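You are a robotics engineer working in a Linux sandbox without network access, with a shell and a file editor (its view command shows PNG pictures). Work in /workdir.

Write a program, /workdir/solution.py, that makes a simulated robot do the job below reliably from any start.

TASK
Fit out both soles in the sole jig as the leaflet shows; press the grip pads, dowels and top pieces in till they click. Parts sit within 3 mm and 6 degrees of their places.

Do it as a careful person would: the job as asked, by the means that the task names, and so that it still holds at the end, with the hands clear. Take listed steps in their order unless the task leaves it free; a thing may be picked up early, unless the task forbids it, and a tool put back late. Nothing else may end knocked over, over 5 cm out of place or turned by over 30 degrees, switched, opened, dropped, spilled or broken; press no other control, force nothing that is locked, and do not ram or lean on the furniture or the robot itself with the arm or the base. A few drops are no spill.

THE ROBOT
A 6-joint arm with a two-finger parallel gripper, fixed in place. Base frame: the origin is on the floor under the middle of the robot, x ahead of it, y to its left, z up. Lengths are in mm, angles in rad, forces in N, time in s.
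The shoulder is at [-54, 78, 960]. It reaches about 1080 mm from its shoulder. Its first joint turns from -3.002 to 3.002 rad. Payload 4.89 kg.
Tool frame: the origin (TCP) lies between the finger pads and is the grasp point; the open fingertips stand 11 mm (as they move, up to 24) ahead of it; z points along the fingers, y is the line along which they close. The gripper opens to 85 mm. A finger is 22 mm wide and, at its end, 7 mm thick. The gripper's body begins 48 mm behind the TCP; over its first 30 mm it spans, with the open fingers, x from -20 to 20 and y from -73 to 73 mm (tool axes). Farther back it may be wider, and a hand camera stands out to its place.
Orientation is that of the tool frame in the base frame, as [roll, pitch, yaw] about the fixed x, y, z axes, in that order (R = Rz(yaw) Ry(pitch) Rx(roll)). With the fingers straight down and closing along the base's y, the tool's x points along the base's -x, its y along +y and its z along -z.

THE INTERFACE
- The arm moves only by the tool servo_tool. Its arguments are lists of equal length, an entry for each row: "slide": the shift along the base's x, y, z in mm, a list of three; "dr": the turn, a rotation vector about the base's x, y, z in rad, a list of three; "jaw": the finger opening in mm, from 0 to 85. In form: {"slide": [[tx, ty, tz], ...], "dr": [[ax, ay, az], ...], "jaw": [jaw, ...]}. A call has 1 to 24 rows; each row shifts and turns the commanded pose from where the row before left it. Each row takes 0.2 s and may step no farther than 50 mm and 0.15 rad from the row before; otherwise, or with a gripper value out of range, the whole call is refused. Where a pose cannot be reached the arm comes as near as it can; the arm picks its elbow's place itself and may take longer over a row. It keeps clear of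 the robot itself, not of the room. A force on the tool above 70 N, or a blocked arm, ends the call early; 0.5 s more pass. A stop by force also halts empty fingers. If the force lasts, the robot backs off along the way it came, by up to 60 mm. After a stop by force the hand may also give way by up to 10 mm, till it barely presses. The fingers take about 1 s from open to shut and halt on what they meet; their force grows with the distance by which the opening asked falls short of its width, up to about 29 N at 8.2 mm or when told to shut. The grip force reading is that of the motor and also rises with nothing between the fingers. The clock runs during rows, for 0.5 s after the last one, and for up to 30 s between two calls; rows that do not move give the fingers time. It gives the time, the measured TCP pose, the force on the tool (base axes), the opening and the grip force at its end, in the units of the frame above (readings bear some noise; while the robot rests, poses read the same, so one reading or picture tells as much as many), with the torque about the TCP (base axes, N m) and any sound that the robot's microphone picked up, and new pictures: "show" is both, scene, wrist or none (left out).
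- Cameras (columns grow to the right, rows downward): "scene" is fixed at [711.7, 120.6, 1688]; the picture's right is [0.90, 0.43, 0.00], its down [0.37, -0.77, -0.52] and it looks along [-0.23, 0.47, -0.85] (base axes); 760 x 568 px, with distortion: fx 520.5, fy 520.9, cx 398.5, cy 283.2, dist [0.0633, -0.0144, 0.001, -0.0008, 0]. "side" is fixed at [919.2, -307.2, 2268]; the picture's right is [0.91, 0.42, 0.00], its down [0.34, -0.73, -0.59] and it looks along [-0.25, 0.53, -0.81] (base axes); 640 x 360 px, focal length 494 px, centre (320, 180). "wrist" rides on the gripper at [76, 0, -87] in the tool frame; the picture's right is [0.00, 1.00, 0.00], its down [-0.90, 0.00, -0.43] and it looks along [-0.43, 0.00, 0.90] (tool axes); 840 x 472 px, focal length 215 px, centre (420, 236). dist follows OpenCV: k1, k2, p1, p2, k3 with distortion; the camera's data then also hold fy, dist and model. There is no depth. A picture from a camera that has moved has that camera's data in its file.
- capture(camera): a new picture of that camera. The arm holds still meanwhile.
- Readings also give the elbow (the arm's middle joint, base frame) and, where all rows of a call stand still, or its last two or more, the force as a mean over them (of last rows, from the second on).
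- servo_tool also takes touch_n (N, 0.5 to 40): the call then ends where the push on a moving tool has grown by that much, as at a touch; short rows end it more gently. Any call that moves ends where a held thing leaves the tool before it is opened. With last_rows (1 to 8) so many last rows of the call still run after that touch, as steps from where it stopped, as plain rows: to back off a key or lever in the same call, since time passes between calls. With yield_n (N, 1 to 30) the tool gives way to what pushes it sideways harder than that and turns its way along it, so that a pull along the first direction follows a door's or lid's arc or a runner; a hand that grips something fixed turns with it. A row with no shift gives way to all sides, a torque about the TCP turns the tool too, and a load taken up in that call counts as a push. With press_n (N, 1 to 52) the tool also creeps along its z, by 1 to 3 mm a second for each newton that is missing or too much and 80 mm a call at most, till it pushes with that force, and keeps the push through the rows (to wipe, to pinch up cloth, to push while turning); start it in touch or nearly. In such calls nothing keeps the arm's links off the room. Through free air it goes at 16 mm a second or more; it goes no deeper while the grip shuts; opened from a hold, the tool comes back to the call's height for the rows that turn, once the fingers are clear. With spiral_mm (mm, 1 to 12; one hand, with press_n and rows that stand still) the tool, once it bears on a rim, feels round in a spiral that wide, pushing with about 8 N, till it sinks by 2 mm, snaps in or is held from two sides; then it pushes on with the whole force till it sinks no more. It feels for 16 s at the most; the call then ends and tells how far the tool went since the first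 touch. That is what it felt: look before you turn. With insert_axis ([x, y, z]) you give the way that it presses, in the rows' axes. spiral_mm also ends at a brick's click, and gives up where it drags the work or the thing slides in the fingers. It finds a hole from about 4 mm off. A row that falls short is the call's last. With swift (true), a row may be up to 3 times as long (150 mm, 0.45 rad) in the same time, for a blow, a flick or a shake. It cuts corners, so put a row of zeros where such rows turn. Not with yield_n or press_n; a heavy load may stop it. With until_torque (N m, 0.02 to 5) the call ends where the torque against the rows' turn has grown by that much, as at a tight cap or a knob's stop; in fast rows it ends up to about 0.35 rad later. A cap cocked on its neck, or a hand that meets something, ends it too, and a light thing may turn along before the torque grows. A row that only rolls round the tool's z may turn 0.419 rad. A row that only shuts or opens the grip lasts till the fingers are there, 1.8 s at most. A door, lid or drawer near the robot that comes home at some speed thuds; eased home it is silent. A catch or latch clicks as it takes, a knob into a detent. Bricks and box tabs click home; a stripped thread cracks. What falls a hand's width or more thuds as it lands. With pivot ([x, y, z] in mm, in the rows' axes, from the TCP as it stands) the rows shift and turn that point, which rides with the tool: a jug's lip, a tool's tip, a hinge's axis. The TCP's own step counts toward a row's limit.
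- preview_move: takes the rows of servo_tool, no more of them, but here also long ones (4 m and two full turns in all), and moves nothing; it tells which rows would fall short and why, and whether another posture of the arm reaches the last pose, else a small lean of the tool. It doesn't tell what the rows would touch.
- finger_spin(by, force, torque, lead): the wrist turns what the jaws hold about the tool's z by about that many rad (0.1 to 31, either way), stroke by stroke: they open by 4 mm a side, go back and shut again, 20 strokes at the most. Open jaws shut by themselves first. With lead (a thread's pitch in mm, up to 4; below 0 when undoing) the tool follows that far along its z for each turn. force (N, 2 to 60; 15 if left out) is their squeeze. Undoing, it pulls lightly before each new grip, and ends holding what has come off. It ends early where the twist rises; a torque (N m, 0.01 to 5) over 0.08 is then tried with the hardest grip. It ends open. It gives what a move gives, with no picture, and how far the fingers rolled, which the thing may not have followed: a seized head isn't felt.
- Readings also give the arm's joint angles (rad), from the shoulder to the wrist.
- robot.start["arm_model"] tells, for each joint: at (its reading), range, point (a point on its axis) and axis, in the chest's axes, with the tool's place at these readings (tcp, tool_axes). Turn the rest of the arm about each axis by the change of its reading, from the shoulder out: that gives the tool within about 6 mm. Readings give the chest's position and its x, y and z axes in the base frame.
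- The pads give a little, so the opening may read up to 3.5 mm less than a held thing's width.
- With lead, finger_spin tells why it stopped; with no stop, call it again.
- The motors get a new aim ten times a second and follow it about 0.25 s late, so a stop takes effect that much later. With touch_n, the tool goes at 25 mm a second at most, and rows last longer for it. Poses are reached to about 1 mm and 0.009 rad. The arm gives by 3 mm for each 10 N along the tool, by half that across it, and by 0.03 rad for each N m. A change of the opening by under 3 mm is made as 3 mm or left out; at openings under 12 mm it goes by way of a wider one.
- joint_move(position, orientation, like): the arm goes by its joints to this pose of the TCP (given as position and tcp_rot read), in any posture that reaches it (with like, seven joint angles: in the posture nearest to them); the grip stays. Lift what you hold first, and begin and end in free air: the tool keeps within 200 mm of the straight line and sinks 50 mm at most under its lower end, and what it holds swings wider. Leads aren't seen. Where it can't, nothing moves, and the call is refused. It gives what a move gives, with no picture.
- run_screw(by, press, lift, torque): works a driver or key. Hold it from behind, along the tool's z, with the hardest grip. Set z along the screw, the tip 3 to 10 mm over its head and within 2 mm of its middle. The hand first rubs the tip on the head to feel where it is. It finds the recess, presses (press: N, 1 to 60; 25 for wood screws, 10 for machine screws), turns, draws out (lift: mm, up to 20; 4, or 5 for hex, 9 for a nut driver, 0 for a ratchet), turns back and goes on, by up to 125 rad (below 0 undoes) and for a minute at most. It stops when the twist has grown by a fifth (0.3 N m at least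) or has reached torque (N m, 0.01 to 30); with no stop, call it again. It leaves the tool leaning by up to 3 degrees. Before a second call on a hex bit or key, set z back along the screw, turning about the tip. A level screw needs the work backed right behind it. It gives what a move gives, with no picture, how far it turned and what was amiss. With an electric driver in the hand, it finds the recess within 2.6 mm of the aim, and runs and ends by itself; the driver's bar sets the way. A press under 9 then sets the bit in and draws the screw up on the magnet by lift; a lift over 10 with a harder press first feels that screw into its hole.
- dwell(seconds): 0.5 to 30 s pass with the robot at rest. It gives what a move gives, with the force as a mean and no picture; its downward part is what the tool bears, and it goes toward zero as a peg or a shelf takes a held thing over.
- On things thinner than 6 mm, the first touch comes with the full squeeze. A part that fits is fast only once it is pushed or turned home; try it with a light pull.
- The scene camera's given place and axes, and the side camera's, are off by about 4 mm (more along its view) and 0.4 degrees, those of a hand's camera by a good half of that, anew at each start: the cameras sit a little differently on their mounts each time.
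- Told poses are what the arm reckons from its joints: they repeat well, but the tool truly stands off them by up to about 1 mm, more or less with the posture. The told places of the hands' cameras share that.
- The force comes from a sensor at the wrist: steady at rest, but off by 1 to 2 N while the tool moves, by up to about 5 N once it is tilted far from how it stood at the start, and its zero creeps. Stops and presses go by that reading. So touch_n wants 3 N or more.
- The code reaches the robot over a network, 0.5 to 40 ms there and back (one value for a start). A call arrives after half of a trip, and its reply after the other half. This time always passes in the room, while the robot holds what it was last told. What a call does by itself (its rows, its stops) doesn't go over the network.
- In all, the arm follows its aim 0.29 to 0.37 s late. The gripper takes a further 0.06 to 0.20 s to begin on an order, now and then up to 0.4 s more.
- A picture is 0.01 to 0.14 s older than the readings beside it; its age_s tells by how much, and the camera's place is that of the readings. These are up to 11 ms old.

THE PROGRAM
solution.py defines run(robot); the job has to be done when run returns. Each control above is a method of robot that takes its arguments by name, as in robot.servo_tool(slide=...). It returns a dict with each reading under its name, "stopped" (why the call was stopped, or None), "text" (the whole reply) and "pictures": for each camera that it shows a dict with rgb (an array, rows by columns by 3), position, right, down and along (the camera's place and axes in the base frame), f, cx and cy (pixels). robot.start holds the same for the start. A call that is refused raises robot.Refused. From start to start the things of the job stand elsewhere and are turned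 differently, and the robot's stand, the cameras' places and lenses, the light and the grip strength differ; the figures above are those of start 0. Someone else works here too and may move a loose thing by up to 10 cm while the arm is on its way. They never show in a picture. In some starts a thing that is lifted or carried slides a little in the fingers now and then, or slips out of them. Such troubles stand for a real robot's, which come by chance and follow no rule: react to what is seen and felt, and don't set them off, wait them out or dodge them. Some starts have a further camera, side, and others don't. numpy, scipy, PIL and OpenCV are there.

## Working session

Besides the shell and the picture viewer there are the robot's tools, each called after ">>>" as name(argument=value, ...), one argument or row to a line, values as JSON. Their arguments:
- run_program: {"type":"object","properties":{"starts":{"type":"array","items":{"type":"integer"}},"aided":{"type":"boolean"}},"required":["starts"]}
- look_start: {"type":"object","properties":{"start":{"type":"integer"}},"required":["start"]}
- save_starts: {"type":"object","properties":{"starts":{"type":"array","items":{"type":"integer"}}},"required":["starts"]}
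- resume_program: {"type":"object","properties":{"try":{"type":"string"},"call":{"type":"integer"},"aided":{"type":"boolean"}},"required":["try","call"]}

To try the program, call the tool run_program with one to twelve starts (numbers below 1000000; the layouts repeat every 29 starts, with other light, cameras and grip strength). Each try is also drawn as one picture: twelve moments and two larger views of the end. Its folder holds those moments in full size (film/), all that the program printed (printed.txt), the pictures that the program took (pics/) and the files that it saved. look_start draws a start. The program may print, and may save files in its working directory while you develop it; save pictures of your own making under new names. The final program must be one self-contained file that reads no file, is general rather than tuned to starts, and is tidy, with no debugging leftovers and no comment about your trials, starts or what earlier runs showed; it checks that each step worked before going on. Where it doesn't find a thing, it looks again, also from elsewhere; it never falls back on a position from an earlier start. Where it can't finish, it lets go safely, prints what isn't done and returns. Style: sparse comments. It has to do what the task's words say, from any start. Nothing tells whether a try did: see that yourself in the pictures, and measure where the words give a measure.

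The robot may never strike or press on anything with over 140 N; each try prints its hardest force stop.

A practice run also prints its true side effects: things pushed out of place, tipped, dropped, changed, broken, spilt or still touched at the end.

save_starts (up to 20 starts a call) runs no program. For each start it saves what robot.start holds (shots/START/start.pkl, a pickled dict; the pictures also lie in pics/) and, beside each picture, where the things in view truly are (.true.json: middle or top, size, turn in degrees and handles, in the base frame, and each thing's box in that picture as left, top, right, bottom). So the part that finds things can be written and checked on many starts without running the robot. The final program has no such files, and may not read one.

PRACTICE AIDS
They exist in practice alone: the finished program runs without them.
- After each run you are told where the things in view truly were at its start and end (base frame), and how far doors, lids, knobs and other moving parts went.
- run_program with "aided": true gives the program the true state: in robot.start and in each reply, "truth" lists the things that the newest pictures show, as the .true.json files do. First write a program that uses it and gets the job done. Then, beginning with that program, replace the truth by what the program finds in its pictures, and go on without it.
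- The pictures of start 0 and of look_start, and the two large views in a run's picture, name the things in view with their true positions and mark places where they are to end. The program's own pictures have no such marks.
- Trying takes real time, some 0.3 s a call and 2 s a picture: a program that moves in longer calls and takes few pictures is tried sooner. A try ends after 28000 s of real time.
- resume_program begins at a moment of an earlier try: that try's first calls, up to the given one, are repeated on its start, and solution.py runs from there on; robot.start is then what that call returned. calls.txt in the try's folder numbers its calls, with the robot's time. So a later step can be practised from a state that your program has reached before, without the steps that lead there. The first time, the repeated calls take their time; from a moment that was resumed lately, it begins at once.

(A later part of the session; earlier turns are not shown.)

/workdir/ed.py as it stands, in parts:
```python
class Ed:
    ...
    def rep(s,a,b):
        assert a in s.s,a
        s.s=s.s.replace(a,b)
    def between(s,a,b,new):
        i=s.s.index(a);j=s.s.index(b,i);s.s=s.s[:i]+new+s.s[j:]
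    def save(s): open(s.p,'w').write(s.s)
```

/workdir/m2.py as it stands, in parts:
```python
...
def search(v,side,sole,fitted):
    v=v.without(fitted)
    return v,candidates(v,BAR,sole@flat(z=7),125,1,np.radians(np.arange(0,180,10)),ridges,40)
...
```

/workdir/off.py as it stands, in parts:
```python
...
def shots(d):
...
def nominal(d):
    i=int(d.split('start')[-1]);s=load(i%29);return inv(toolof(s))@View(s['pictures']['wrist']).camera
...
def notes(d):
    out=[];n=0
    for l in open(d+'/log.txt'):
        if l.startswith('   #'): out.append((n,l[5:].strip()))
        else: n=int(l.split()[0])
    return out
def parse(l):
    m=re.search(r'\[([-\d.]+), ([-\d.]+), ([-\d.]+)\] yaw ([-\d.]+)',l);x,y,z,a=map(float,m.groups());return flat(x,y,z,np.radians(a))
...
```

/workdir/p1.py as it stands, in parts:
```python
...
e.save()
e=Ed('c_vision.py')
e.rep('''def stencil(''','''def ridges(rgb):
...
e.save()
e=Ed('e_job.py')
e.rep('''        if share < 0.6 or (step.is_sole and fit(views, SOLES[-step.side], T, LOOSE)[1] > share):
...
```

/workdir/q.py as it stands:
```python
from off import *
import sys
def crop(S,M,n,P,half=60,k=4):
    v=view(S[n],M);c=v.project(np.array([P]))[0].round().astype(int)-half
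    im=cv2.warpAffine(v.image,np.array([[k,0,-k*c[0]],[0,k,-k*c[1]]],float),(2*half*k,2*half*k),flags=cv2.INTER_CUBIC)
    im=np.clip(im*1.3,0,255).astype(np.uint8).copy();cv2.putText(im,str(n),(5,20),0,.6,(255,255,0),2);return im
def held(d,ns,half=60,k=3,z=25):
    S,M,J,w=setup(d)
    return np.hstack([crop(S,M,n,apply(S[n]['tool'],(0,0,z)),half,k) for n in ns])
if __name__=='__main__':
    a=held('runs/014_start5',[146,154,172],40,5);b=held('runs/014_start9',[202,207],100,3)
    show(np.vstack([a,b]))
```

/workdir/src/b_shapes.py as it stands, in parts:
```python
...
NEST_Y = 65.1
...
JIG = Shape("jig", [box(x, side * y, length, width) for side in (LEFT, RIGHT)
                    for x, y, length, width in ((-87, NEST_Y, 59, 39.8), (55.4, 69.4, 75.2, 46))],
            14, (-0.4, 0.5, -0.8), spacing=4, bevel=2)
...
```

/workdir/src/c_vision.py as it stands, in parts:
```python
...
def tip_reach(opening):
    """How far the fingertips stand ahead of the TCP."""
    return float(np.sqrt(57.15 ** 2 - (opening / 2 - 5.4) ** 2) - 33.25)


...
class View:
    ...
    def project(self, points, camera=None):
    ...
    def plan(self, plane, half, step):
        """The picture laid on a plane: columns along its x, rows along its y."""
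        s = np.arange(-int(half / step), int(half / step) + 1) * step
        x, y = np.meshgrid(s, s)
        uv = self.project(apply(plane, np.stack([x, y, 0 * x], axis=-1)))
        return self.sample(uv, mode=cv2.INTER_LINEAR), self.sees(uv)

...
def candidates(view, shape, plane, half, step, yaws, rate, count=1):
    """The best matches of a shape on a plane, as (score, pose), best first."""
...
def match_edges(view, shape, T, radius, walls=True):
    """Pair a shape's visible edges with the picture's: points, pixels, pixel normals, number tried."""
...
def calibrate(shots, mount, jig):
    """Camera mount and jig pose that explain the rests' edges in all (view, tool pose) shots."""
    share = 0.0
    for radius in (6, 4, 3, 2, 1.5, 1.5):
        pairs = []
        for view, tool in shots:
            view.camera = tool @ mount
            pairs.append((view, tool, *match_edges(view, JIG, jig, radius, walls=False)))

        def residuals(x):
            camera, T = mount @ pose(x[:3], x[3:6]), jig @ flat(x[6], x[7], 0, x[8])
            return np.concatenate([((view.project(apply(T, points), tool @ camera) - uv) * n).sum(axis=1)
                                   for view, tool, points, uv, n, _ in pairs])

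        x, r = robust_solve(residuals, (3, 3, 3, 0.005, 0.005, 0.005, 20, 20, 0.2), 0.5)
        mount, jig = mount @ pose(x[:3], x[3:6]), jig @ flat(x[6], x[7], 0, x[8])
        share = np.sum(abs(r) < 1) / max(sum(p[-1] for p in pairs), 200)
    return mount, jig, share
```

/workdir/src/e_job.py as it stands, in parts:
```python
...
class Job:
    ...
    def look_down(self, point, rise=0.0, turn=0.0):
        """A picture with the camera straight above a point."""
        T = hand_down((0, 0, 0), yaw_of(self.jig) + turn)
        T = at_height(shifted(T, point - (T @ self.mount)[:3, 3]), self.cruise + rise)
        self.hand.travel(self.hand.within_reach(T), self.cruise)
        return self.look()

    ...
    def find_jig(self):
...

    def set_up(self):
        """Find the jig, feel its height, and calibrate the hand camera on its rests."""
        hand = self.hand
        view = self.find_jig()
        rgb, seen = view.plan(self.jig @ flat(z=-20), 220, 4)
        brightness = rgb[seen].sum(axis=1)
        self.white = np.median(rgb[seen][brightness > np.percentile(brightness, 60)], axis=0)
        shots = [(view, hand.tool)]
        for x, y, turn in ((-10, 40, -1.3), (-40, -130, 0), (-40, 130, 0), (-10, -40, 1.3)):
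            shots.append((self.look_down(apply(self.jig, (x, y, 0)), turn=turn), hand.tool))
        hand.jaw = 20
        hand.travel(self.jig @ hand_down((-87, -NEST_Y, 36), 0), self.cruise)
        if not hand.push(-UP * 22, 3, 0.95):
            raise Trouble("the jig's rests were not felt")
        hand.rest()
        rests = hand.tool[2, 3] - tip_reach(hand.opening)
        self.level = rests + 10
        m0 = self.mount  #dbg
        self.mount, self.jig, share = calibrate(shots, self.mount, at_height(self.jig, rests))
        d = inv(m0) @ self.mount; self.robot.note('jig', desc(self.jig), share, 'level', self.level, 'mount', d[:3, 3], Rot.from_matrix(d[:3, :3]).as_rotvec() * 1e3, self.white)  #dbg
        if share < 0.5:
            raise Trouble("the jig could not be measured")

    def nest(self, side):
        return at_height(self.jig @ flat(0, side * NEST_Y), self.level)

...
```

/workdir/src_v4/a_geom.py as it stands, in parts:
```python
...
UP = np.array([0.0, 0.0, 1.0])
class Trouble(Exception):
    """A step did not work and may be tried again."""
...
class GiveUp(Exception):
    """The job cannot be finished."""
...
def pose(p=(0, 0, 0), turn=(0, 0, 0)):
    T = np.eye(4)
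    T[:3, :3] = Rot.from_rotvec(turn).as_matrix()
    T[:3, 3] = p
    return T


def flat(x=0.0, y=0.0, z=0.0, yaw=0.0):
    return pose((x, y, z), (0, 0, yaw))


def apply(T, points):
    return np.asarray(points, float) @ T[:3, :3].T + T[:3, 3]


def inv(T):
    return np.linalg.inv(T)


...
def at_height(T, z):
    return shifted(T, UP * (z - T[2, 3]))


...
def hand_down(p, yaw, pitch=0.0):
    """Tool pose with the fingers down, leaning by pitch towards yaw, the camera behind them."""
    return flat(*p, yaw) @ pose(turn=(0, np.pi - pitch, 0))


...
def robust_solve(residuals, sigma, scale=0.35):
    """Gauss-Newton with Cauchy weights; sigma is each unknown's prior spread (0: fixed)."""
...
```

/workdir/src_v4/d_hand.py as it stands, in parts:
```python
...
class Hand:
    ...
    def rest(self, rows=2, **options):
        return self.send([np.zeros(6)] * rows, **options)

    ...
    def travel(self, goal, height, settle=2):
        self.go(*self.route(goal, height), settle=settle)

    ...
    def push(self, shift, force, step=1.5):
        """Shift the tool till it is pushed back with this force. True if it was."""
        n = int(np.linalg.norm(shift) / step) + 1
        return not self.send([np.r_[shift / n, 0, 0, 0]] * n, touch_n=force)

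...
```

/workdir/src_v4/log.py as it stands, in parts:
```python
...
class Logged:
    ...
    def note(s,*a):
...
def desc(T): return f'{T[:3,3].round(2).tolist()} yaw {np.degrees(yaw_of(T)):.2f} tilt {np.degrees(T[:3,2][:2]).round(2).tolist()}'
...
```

```bash
cd /workdir; grep "#" runs/047_start71/log.txt | cut -c1-200 | head -70
```

```text
   # jig [407.37, 694.61, 762.19] yaw 45.26 tilt [0.0, 0.0] 0.55 level 772.19 mount [-3.44  2.56 -5.41] [ 5.21 11.31  0.1 ] [194.13 187.62 176.07]
   # ===== left sole
   # survey left sole [(0.77, [223.0, 901.0]), (0.56, [136.0, 979.0])]
   # survey right sole [(0.8, [221.0, 901.0]), (0.71, [136.0, 981.0])]
   # inspect left sole 0.81 [227.12, 900.87, 772.19] yaw 47.46 tilt [0.0, 0.0] 0.35
   # inspect left sole 0.54 [139.86, 980.37, 772.19] yaw 46.50 tilt [0.0, 0.0] 0.72
   # survey left sole [(0.78, [224.0, 900.0]), (0.55, [136.0, 980.0])]
   # survey right sole [(0.8, [221.0, 900.0]), (0.68, [136.0, 980.0])]
   # inspect left sole 0.83 [227.03, 900.99, 772.19] yaw 47.36 tilt [0.0, 0.0] 0.36
   # inspect left sole 0.54 [139.67, 980.68, 772.19] yaw 46.79 tilt [0.0, 0.0] 0.73
   # survey left sole [(0.27, [786.0, 340.0]), (0.24, [696.0, 250.0])]
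   # survey right sole [(0.28, [788.0, 345.0]), (0.24, [696.0, 250.0])]
   # hunt [(0.68, [25.0, 274.0]), (0.56, [22.0, 398.0]), (0.44, [-21.0, 274.0]), (0.42, [-33.0, 397.0]), (0.41, [117.0, 284.0]), (0.38, [69.0, 403.0])]
   # examine left sole [0.76, 0.74, 0.76] [225.66 901.78 766.42] [225.6, 901.05, 767.38] yaw 47.28 tilt [1.14, -0.88] 1.0 in jig [ 18.67 274.42   5.19] TRUE [18.0, 275.0, 5.0] tilt 0
   # hold [-0.1   0.21  0.32]
   # held [0.7, -1.26, 0.01] yaw -0.10 tilt [-0.0, -0.0] 0.87
   # loose [0.75, -1.21, 0.84] yaw -0.12 tilt [-0.16, 0.81] 0.98
   # err [-0.01, -0.02, 11.21] yaw 0.01 tilt [-0.03, 0.06]
   # err [-0.01, 0.26, 3.01] yaw 0.01 tilt [-0.03, 0.06]
   # held [-0.04, 0.03, 0.0] yaw 0.14 tilt [-0.0, -0.0] 0.69
   # loose [0.2, 0.68, -0.91] yaw 0.51 tilt [1.47, 1.13] 0.95
   # err [-0.3, -0.1, 11.16] yaw 0.03 tilt [-0.15, -0.02]
   # err [0.14, 0.38, 3.32] yaw 0.14 tilt [-0.27, 0.1]
   # err [-0.35, 0.96, 2.98] yaw 0.26 tilt [-0.38, -0.25]
   # held [-0.22, 0.37, 0.01] yaw 0.44 tilt [-0.01, 0.01] 0.38
   # loose [0.24, -0.53, -0.18] yaw -0.07 tilt [1.62, -1.38] 0.95
   # err [0.51, 0.18, 11.09] yaw -0.12 tilt [0.05, 0.1]
   # err [0.79, 0.32, 2.62] yaw -0.12 tilt [-0.01, 0.1]
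   # err [0.24, 0.3, 3.01] yaw -0.18 tilt [-0.35, 0.1]
   # held [-0.09, 0.84, -0.0] yaw 0.46 tilt [-0.0, 0.02] 0.45
   # loose [0.25, -0.02, -0.5] yaw 0.02 tilt [1.41, 0.13] 0.91
   # err [0.24, -0.32, 10.88] yaw -0.22 tilt [0.2, 0.23]
   # err [0.6, 0.17, 2.68] yaw -0.22 tilt [0.2, 0.23]
   # err [0.54, 0.09, 2.97] yaw 0.01 tilt [-0.15, 0.24]
   # check 0.86 [-0.91, 0.53, 1.57] yaw 0.10 tilt [0.0, 0.0] 0.77
   # ===== right sole
   # survey right sole [(0.71, [136.0, 981.0]), (0.46, [103.0, 946.0])]
   # inspect right sole 0.55 [138.45, 981.38, 772.19] yaw 47.58 tilt [0.0, 0.0] 0.76
   # plan (np.float64(0.46), '[-35.87, -0.04, 6.23] yaw -180.00 tilt [16.93, -0.0]', 53, 16, 'fit')
   # pregrasp [1.24, 0.76, 0.0] yaw 0.35 tilt [0.0, 0.0] 0.24
   # TROUBLE it is not where it was seen
   # check -0.01 [-1.9, 0.08, -2.11] yaw 1.27 tilt [0.0, 0.0] 0.13
   # hunt [(0.67, [18.0, 397.0]), (0.42, [-33.0, 395.0]), (0.39, [119.0, 398.0]), (0.37, [40.0, 630.0]), (0.37, [64.0, 386.0]), (0.32, [-79.0, 392.0])]
   # examine right sole [0.72, 0.77, 0.7] [136.95 983.68 765.88] [137.06, 983.32, 768.01] yaw 47.55 tilt [0.75, -0.57] 0.99 in jig [ 14.79 395.22   5.82] TRUE [15.0, 393.0, 5.0] tilt 0
   # plan (np.float64(1.01), '[-41.22, -0.04, 6.6] yaw -180.00 tilt [32.35, -0.0]', 53, 16, 'fit')
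   # hold [-0.19  0.42 -0.98]
   # held [2.72, -0.76, 1.85] yaw 0.14 tilt [0.0, 0.09] 0.68
   # loose [2.93, -0.94, 1.4] yaw 0.01 tilt [0.16, 0.87] 0.87
   # err [0.29, 0.37, 10.24] yaw 0.15 tilt [0.07, -0.03]
   # err [0.58, -0.12, 6.23] yaw 0.09 tilt [-0.04, 0.07]
   # held [0.17, 1.25, 0.13] yaw 0.79 tilt [-0.01, 0.54] 0.67
   # loose [0.02, 0.09, -0.22] yaw 0.09 tilt [0.3, -0.15] 0.86
   # err [-0.43, -0.52, 11.38] yaw -0.17 tilt [-0.08, 0.02]
   # err [-0.09, -0.34, 6.24] yaw -0.21 tilt [-0.02, 0.07]
   # err [-0.21, -0.29, 6.33] yaw -0.15 tilt [-0.14, 0.07]
   # held [0.25, 1.02, 0.18] yaw 0.62 tilt [-0.01, 0.43] 0.57
   # loose [-0.03, 0.13, -0.53] yaw 0.07 tilt [0.57, 0.14] 0.9
   # err [0.56, 0.07, 10.97] yaw -0.10 tilt [0.19, -0.16]
   # err [0.22, 0.45, 6.12] yaw -0.05 tilt [0.14, -0.06]
   # err [0.09, 0.46, 6.35] yaw -0.08 tilt [-0.04, -0.34]
   # held [0.15, 0.51, 0.11] yaw 0.31 tilt [-0.0, 0.22] 0.67
   # loose [-0.0, -0.06, -0.19] yaw -0.03 tilt [0.26, -0.07] 0.86
   # err [0.51, -0.23, 10.97] yaw 0.40 tilt [0.34, -0.08]
   # err [1.01, -0.46, 6.12] yaw 0.39 tilt [0.28, 0.01]
   # err [1.02, -0.5, 6.01] yaw 0.39 tilt [0.17, 0.34]
   # check 0.86 [-2.76, -0.39, 0.26] yaw 0.15 tilt [0.0, 0.0] 0.66
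   # TROUBLE it is not on its seat
   # check 0.85 [-2.72, -0.13, 0.67] yaw 0.19 tilt [0.0, 0.0] 0.64
   # hunt [(0.56, [5.0, -60.0]), (0.44, [97.0, -71.0]), (0.43, [-41.0, -67.0]), (0.39, [49.0, -77.0]), (0.31, [-87.0, -64.0]), (0.23, [124.0, -34.0])]
   # examine right sole [0.59, 0.61, 0.59] [451.14 646.15 777.05] [451.56, 648.02, 772.75] yaw 45.56 tilt [-2.51, 5.25] 0.95 in jig [ -1.99 -64.19  10.56] TRUE [-3.0, -66.0, 10.0] tilt 7
```

```bash
cd /workdir; cat > m6.py <<'EOF'
from q import *
import sys,os
from multiprocessing import Pool
NEARLY=np.radians(np.arange(-10,11,2))
def cal2(shots,mount,jig,radii,sig=(3,3,3,.005,.005,.005,20,20,.2)):
    for radius in radii:
        pairs=[]
        for view,tool in shots:
            view.camera=tool@mount
            pairs.append((view,tool,*match_edges(view,JIG,jig,radius,walls=False)))
        def residuals(x):
            camera,T=mount@pose(x[:3],x[3:6]),jig@flat(x[6],x[7],0,x[8])
            return np.concatenate([((view.project(apply(T,points),tool@camera)-uv)*n).sum(axis=1) for view,tool,points,uv,n,_ in pairs])
        x,r=robust_solve(residuals,sig,max(.5,radius/6) if SC else .5)
        mount,jig=mount@pose(x[:3],x[3:6]),jig@flat(x[6],x[7],0,x[8])
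        share=np.sum(abs(r)<1)/max(sum(p[-1] for p in pairs),200)
    return mount,jig,share
def one(d):
    global SC
    S=shots(d)[:5];M0=nominal(d);l=[l for n,l in notes(d) if l.startswith('jig')][0];lev=float(re.search(r'level ([\d.]+)',l).group(1))
    V=[(view(s,M0),s['tool']) for s in S];SC=1
    best=max((cal2(V,M0@flat(z=z),at_height(parse(l),lev-10),(8,6,6,4,3,2,1.5,1.5)) for z in(0,-8,8)),key=lambda r:r[2]);M,J,q=best
    rng=np.random.default_rng(1);res=[]
    for k in range(8):
        Mp=M@pose(rng.normal(size=3)*(3,3,8),rng.normal(size=3)*.006);V[0][0].camera=V[0][1]@Mp
        J0=candidates(V[0][0],JIG,J,20,2,NEARLY,blueness)[0][1];row=[]
        for SC,radii in ((0,(6,4,3,2,1.5,1.5)),(0,(12,10,8,6,4,3,2,1.5,1.5)),(1,(12,10,8,6,4,3,2,1.5,1.5)),(1,(8,8,6,6,4,3,2,1.5,1.5))):
            M2,J2,q2=cal2(V,Mp,J0,radii);row.append(q2>q-.05 and np.linalg.norm((inv(M)@M2)[:3,3])<.7)
        res.append(row)
    return d,round(q,2),(inv(M0)@M)[:3,3],np.sum(res,0)
ds=['runs/047_start71']+[d for d in sorted(glob.glob('runs/03[0-6]*')+glob.glob('runs/04[12]*')) if os.path.exists(d+'/rec.pkl')][::2]
with Pool(2) as p:
    for r in p.imap(one,ds): print(*r,flush=True)
EOF
OMP_NUM_THREADS=1 timeout 570 python3 m6.py
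```

```text
runs/047_start71 0.98 [ 1.38  2.94 -9.23] [6 8 8 8]
runs/030_start30 0.98 [ 2.    2.72 -1.43] [6 8 8 7]
runs/030_start32 0.99 [ 0.13 -1.74 -5.13] [5 6 7 6]
runs/031_start34 0.98 [ 0.89  1.04 -3.76] [5 6 6 6]
runs/032_start36 0.99 [ 1.47  2.41 -2.31] [6 8 8 8]
runs/032_start38 0.98 [ 1.68  0.51 -4.7 ] [6 8 8 8]
runs/032_start40 0.99 [-1.23  0.89  0.41] [5 8 8 8]
runs/032_start42 0.99 [ 0.25 -1.15 -2.52] [5 6 7 6]
runs/032_start44 0.99 [-1.05  1.66 -0.74] [6 8 8 8]
runs/032_start46 0.99 [-1.34 -1.95  1.14] [6 8 8 8]
runs/033_start48 0.99 [-0.92  0.03 -2.1 ] [6 8 8 8]
runs/033_start50 0.99 [-0.31  1.28 -1.09] [6 8 8 7]
runs/033_start52 0.99 [0.18 1.39 0.77] [6 8 8 8]
runs/034_start48 0.99 [-0.54  0.06 -2.04] [6 8 8 8]
runs/034_start53 0.98 [-0.07 -0.72 -2.62] [5 8 8 8]
runs/036_start62 0.99 [ 1.66 -0.99  2.3 ] [6 8 8 8]
runs/041_start59 0.98 [-0.64 -2.73 -3.38] [5 6 7 6]
runs/041_start63 0.98 [ 0.61  0.71 -3.23] [6 8 8 8]
runs/042_start46 0.99 [-1.22 -2.48  1.09] [6 8 8 8]
```

```bash
cd /workdir; cat > p2.py <<'EOF'
from ed import Ed
e=Ed('c_vision.py')
e.rep('''    for radius in (6, 4, 3, 2, 1.5, 1.5):
        pairs = []''','''    for radius in (12, 10, 8, 6, 4, 3, 2, 1.5, 1.5):
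        pairs = []''')
e.rep('''(3, 3, 3, 0.005, 0.005, 0.005, 20, 20, 0.2), 0.5)''','''(3, 3, 3, 0.005, 0.005, 0.005, 20, 20, 0.2), max(0.5, radius / 6))''')
e.save()
e=Ed('e_job.py')
e.between('''    def set_up(self):''','''    def nest(self''','''    def feel_rests(self):
        hand = self.hand
        hand.jaw = 20
        hand.travel(self.jig @ hand_down((-87, -NEST_Y, 36), 0), self.cruise)
        if not hand.push(-UP * 22, 3, 0.95):
            raise Trouble("the jig's rests were not felt")
        hand.rest()
        return hand.tool[2, 3] - tip_reach(hand.opening)

    def set_up(self):
        """Find the jig, feel its height, and calibrate the hand camera on its rests."""
        view = self.find_jig()
        rgb, seen = view.plan(self.jig @ flat(z=-20), 220, 4)
        brightness = rgb[seen].sum(axis=1)
        self.white = np.median(rgb[seen][brightness > np.percentile(brightness, 60)], axis=0)
        shots = [(view, self.hand.tool)]
        for rise, enough in ((0, 0.88), (25, 0.8), (45, 0.65)):
            self.hand.jaw = 85
            for x, y, turn in ((-10, 40, -1.3), (-40, -130, 0), (-40, 130, 0), (-10, -40, 1.3)):
                shots.append((self.look_down(apply(self.jig, (x, y, 0)), rise, turn), self.hand.tool))
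            rough = at_height(self.jig, self.feel_rests())
            mount, jig, share = max((calibrate(shots, self.mount @ flat(z=z), rough) for z in (0, -8, 8)),
                                    key=lambda found: found[2])
            d = inv(self.mount) @ mount; self.robot.note('jig', desc(jig), share, 'level', jig[2, 3] + 10, 'mount', d[:3, 3], Rot.from_matrix(d[:3, :3]).as_rotvec() * 1e3, self.white)  #dbg
            if share > enough:
                self.mount, self.jig, self.level = mount, jig, jig[2, 3] + 10
                return
        raise GiveUp("the jig could not be measured")

''')
e.save()
EOF
python3 p2.py; grep -n -B2 -A3 "def nest" src/e_job.py; cat > m7.py <<'EOF'
from q import *
import sys,os
from multiprocessing import Pool
NEARLY=np.radians(np.arange(-10,11,2))
def multi(V,M,J): return max((calibrate(V,M@flat(z=z),J) for z in(0,-8,8)),key=lambda r:r[2])
def one(d):
    S=shots(d)[:5];M0=nominal(d);l=[l for n,l in notes(d) if l.startswith('jig')][0];lev=float(re.search(r'level ([\d.]+)',l).group(1))
    V=[(view(s,M0),s['tool']) for s in S];t=time.time()
    M,J,q=multi(V,M0,at_height(parse(l),lev-10));t=time.time()-t
    rng=np.random.default_rng(1);res=[]
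    for k in range(8):
        Mp=M@pose(rng.normal(size=3)*(3,3,8),rng.normal(size=3)*.006);V[0][0].camera=V[0][1]@Mp
        J0=candidates(V[0][0],JIG,J,20,2,NEARLY,blueness)[0][1]
        M2,J2,q2=multi(V,Mp,J0);res.append((q2,np.linalg.norm((inv(M)@M2)[:3,3])))
    res=np.array(res)
    return d,round(q,2),(inv(M0)@M)[:3,3],res[:,0].min().round(2),res[:,1].max().round(2),round(t,1)
ds=['runs/047_start71']+[d for d in sorted(glob.glob('runs/03[0-6]*')+glob.glob('runs/04[12]*')) if os.path.exists(d+'/rec.pkl')][::2]
with Pool(2) as p:
    for r in p.imap(one,ds): print(*r,flush=True)
EOF
OMP_NUM_THREADS=1 timeout 570 python3 m7.py
```

```text
195-        raise GiveUp("the jig could not be measured")
196-
197:    def nest(self, side):
198-        return at_height(self.jig @ flat(0, side * NEST_Y), self.level)
199-
200-    def seat(self, step):
runs/047_start71 0.98 [ 1.37  2.94 -9.23] 0.98 0.0 0.4
runs/030_start30 0.97 [ 2.    2.72 -1.43] 0.97 0.0 0.4
runs/030_start32 0.99 [ 0.13 -1.74 -5.13] 0.99 0.0 0.3
runs/031_start34 0.98 [ 0.89  1.04 -3.76] 0.98 0.0 0.2
runs/032_start36 0.99 [ 1.47  2.41 -2.31] 0.99 0.0 0.2
runs/032_start38 0.98 [ 1.68  0.51 -4.7 ] 0.98 0.0 0.2
runs/032_start40 0.99 [-1.23  0.89  0.41] 0.99 0.0 0.2
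runs/032_start42 0.99 [ 0.25 -1.14 -2.52] 0.99 0.0 0.4
runs/032_start44 0.99 [-1.05  1.66 -0.74] 0.99 0.0 0.2
runs/032_start46 0.99 [-1.34 -1.95  1.14] 0.99 0.0 0.2
runs/033_start48 0.99 [-0.92  0.03 -2.1 ] 0.99 0.0 0.4
runs/033_start50 0.99 [-0.31  1.28 -1.09] 0.99 0.0 0.2
runs/033_start52 0.99 [0.18 1.39 0.77] 0.99 0.0 0.3
runs/034_start48 0.99 [-0.54  0.06 -2.04] 0.99 0.01 0.2
runs/034_start53 0.98 [-0.07 -0.72 -2.62] 0.98 0.0 0.2
runs/036_start62 0.99 [ 1.66 -0.99  2.3 ] 0.99 0.0 0.3
runs/041_start59 0.98 [-0.64 -2.73 -3.38] 0.98 0.0 0.3
runs/041_start63 0.98 [ 0.61  0.71 -3.23] 0.98 0.0 0.3
runs/042_start46 0.99 [-1.22 -2.48  1.09] 0.99 0.0 0.3
```

```bash
cd /workdir; sh mk.sh log.py e_job.py; python3 -c "import solution"
```

```text
(no output)
```

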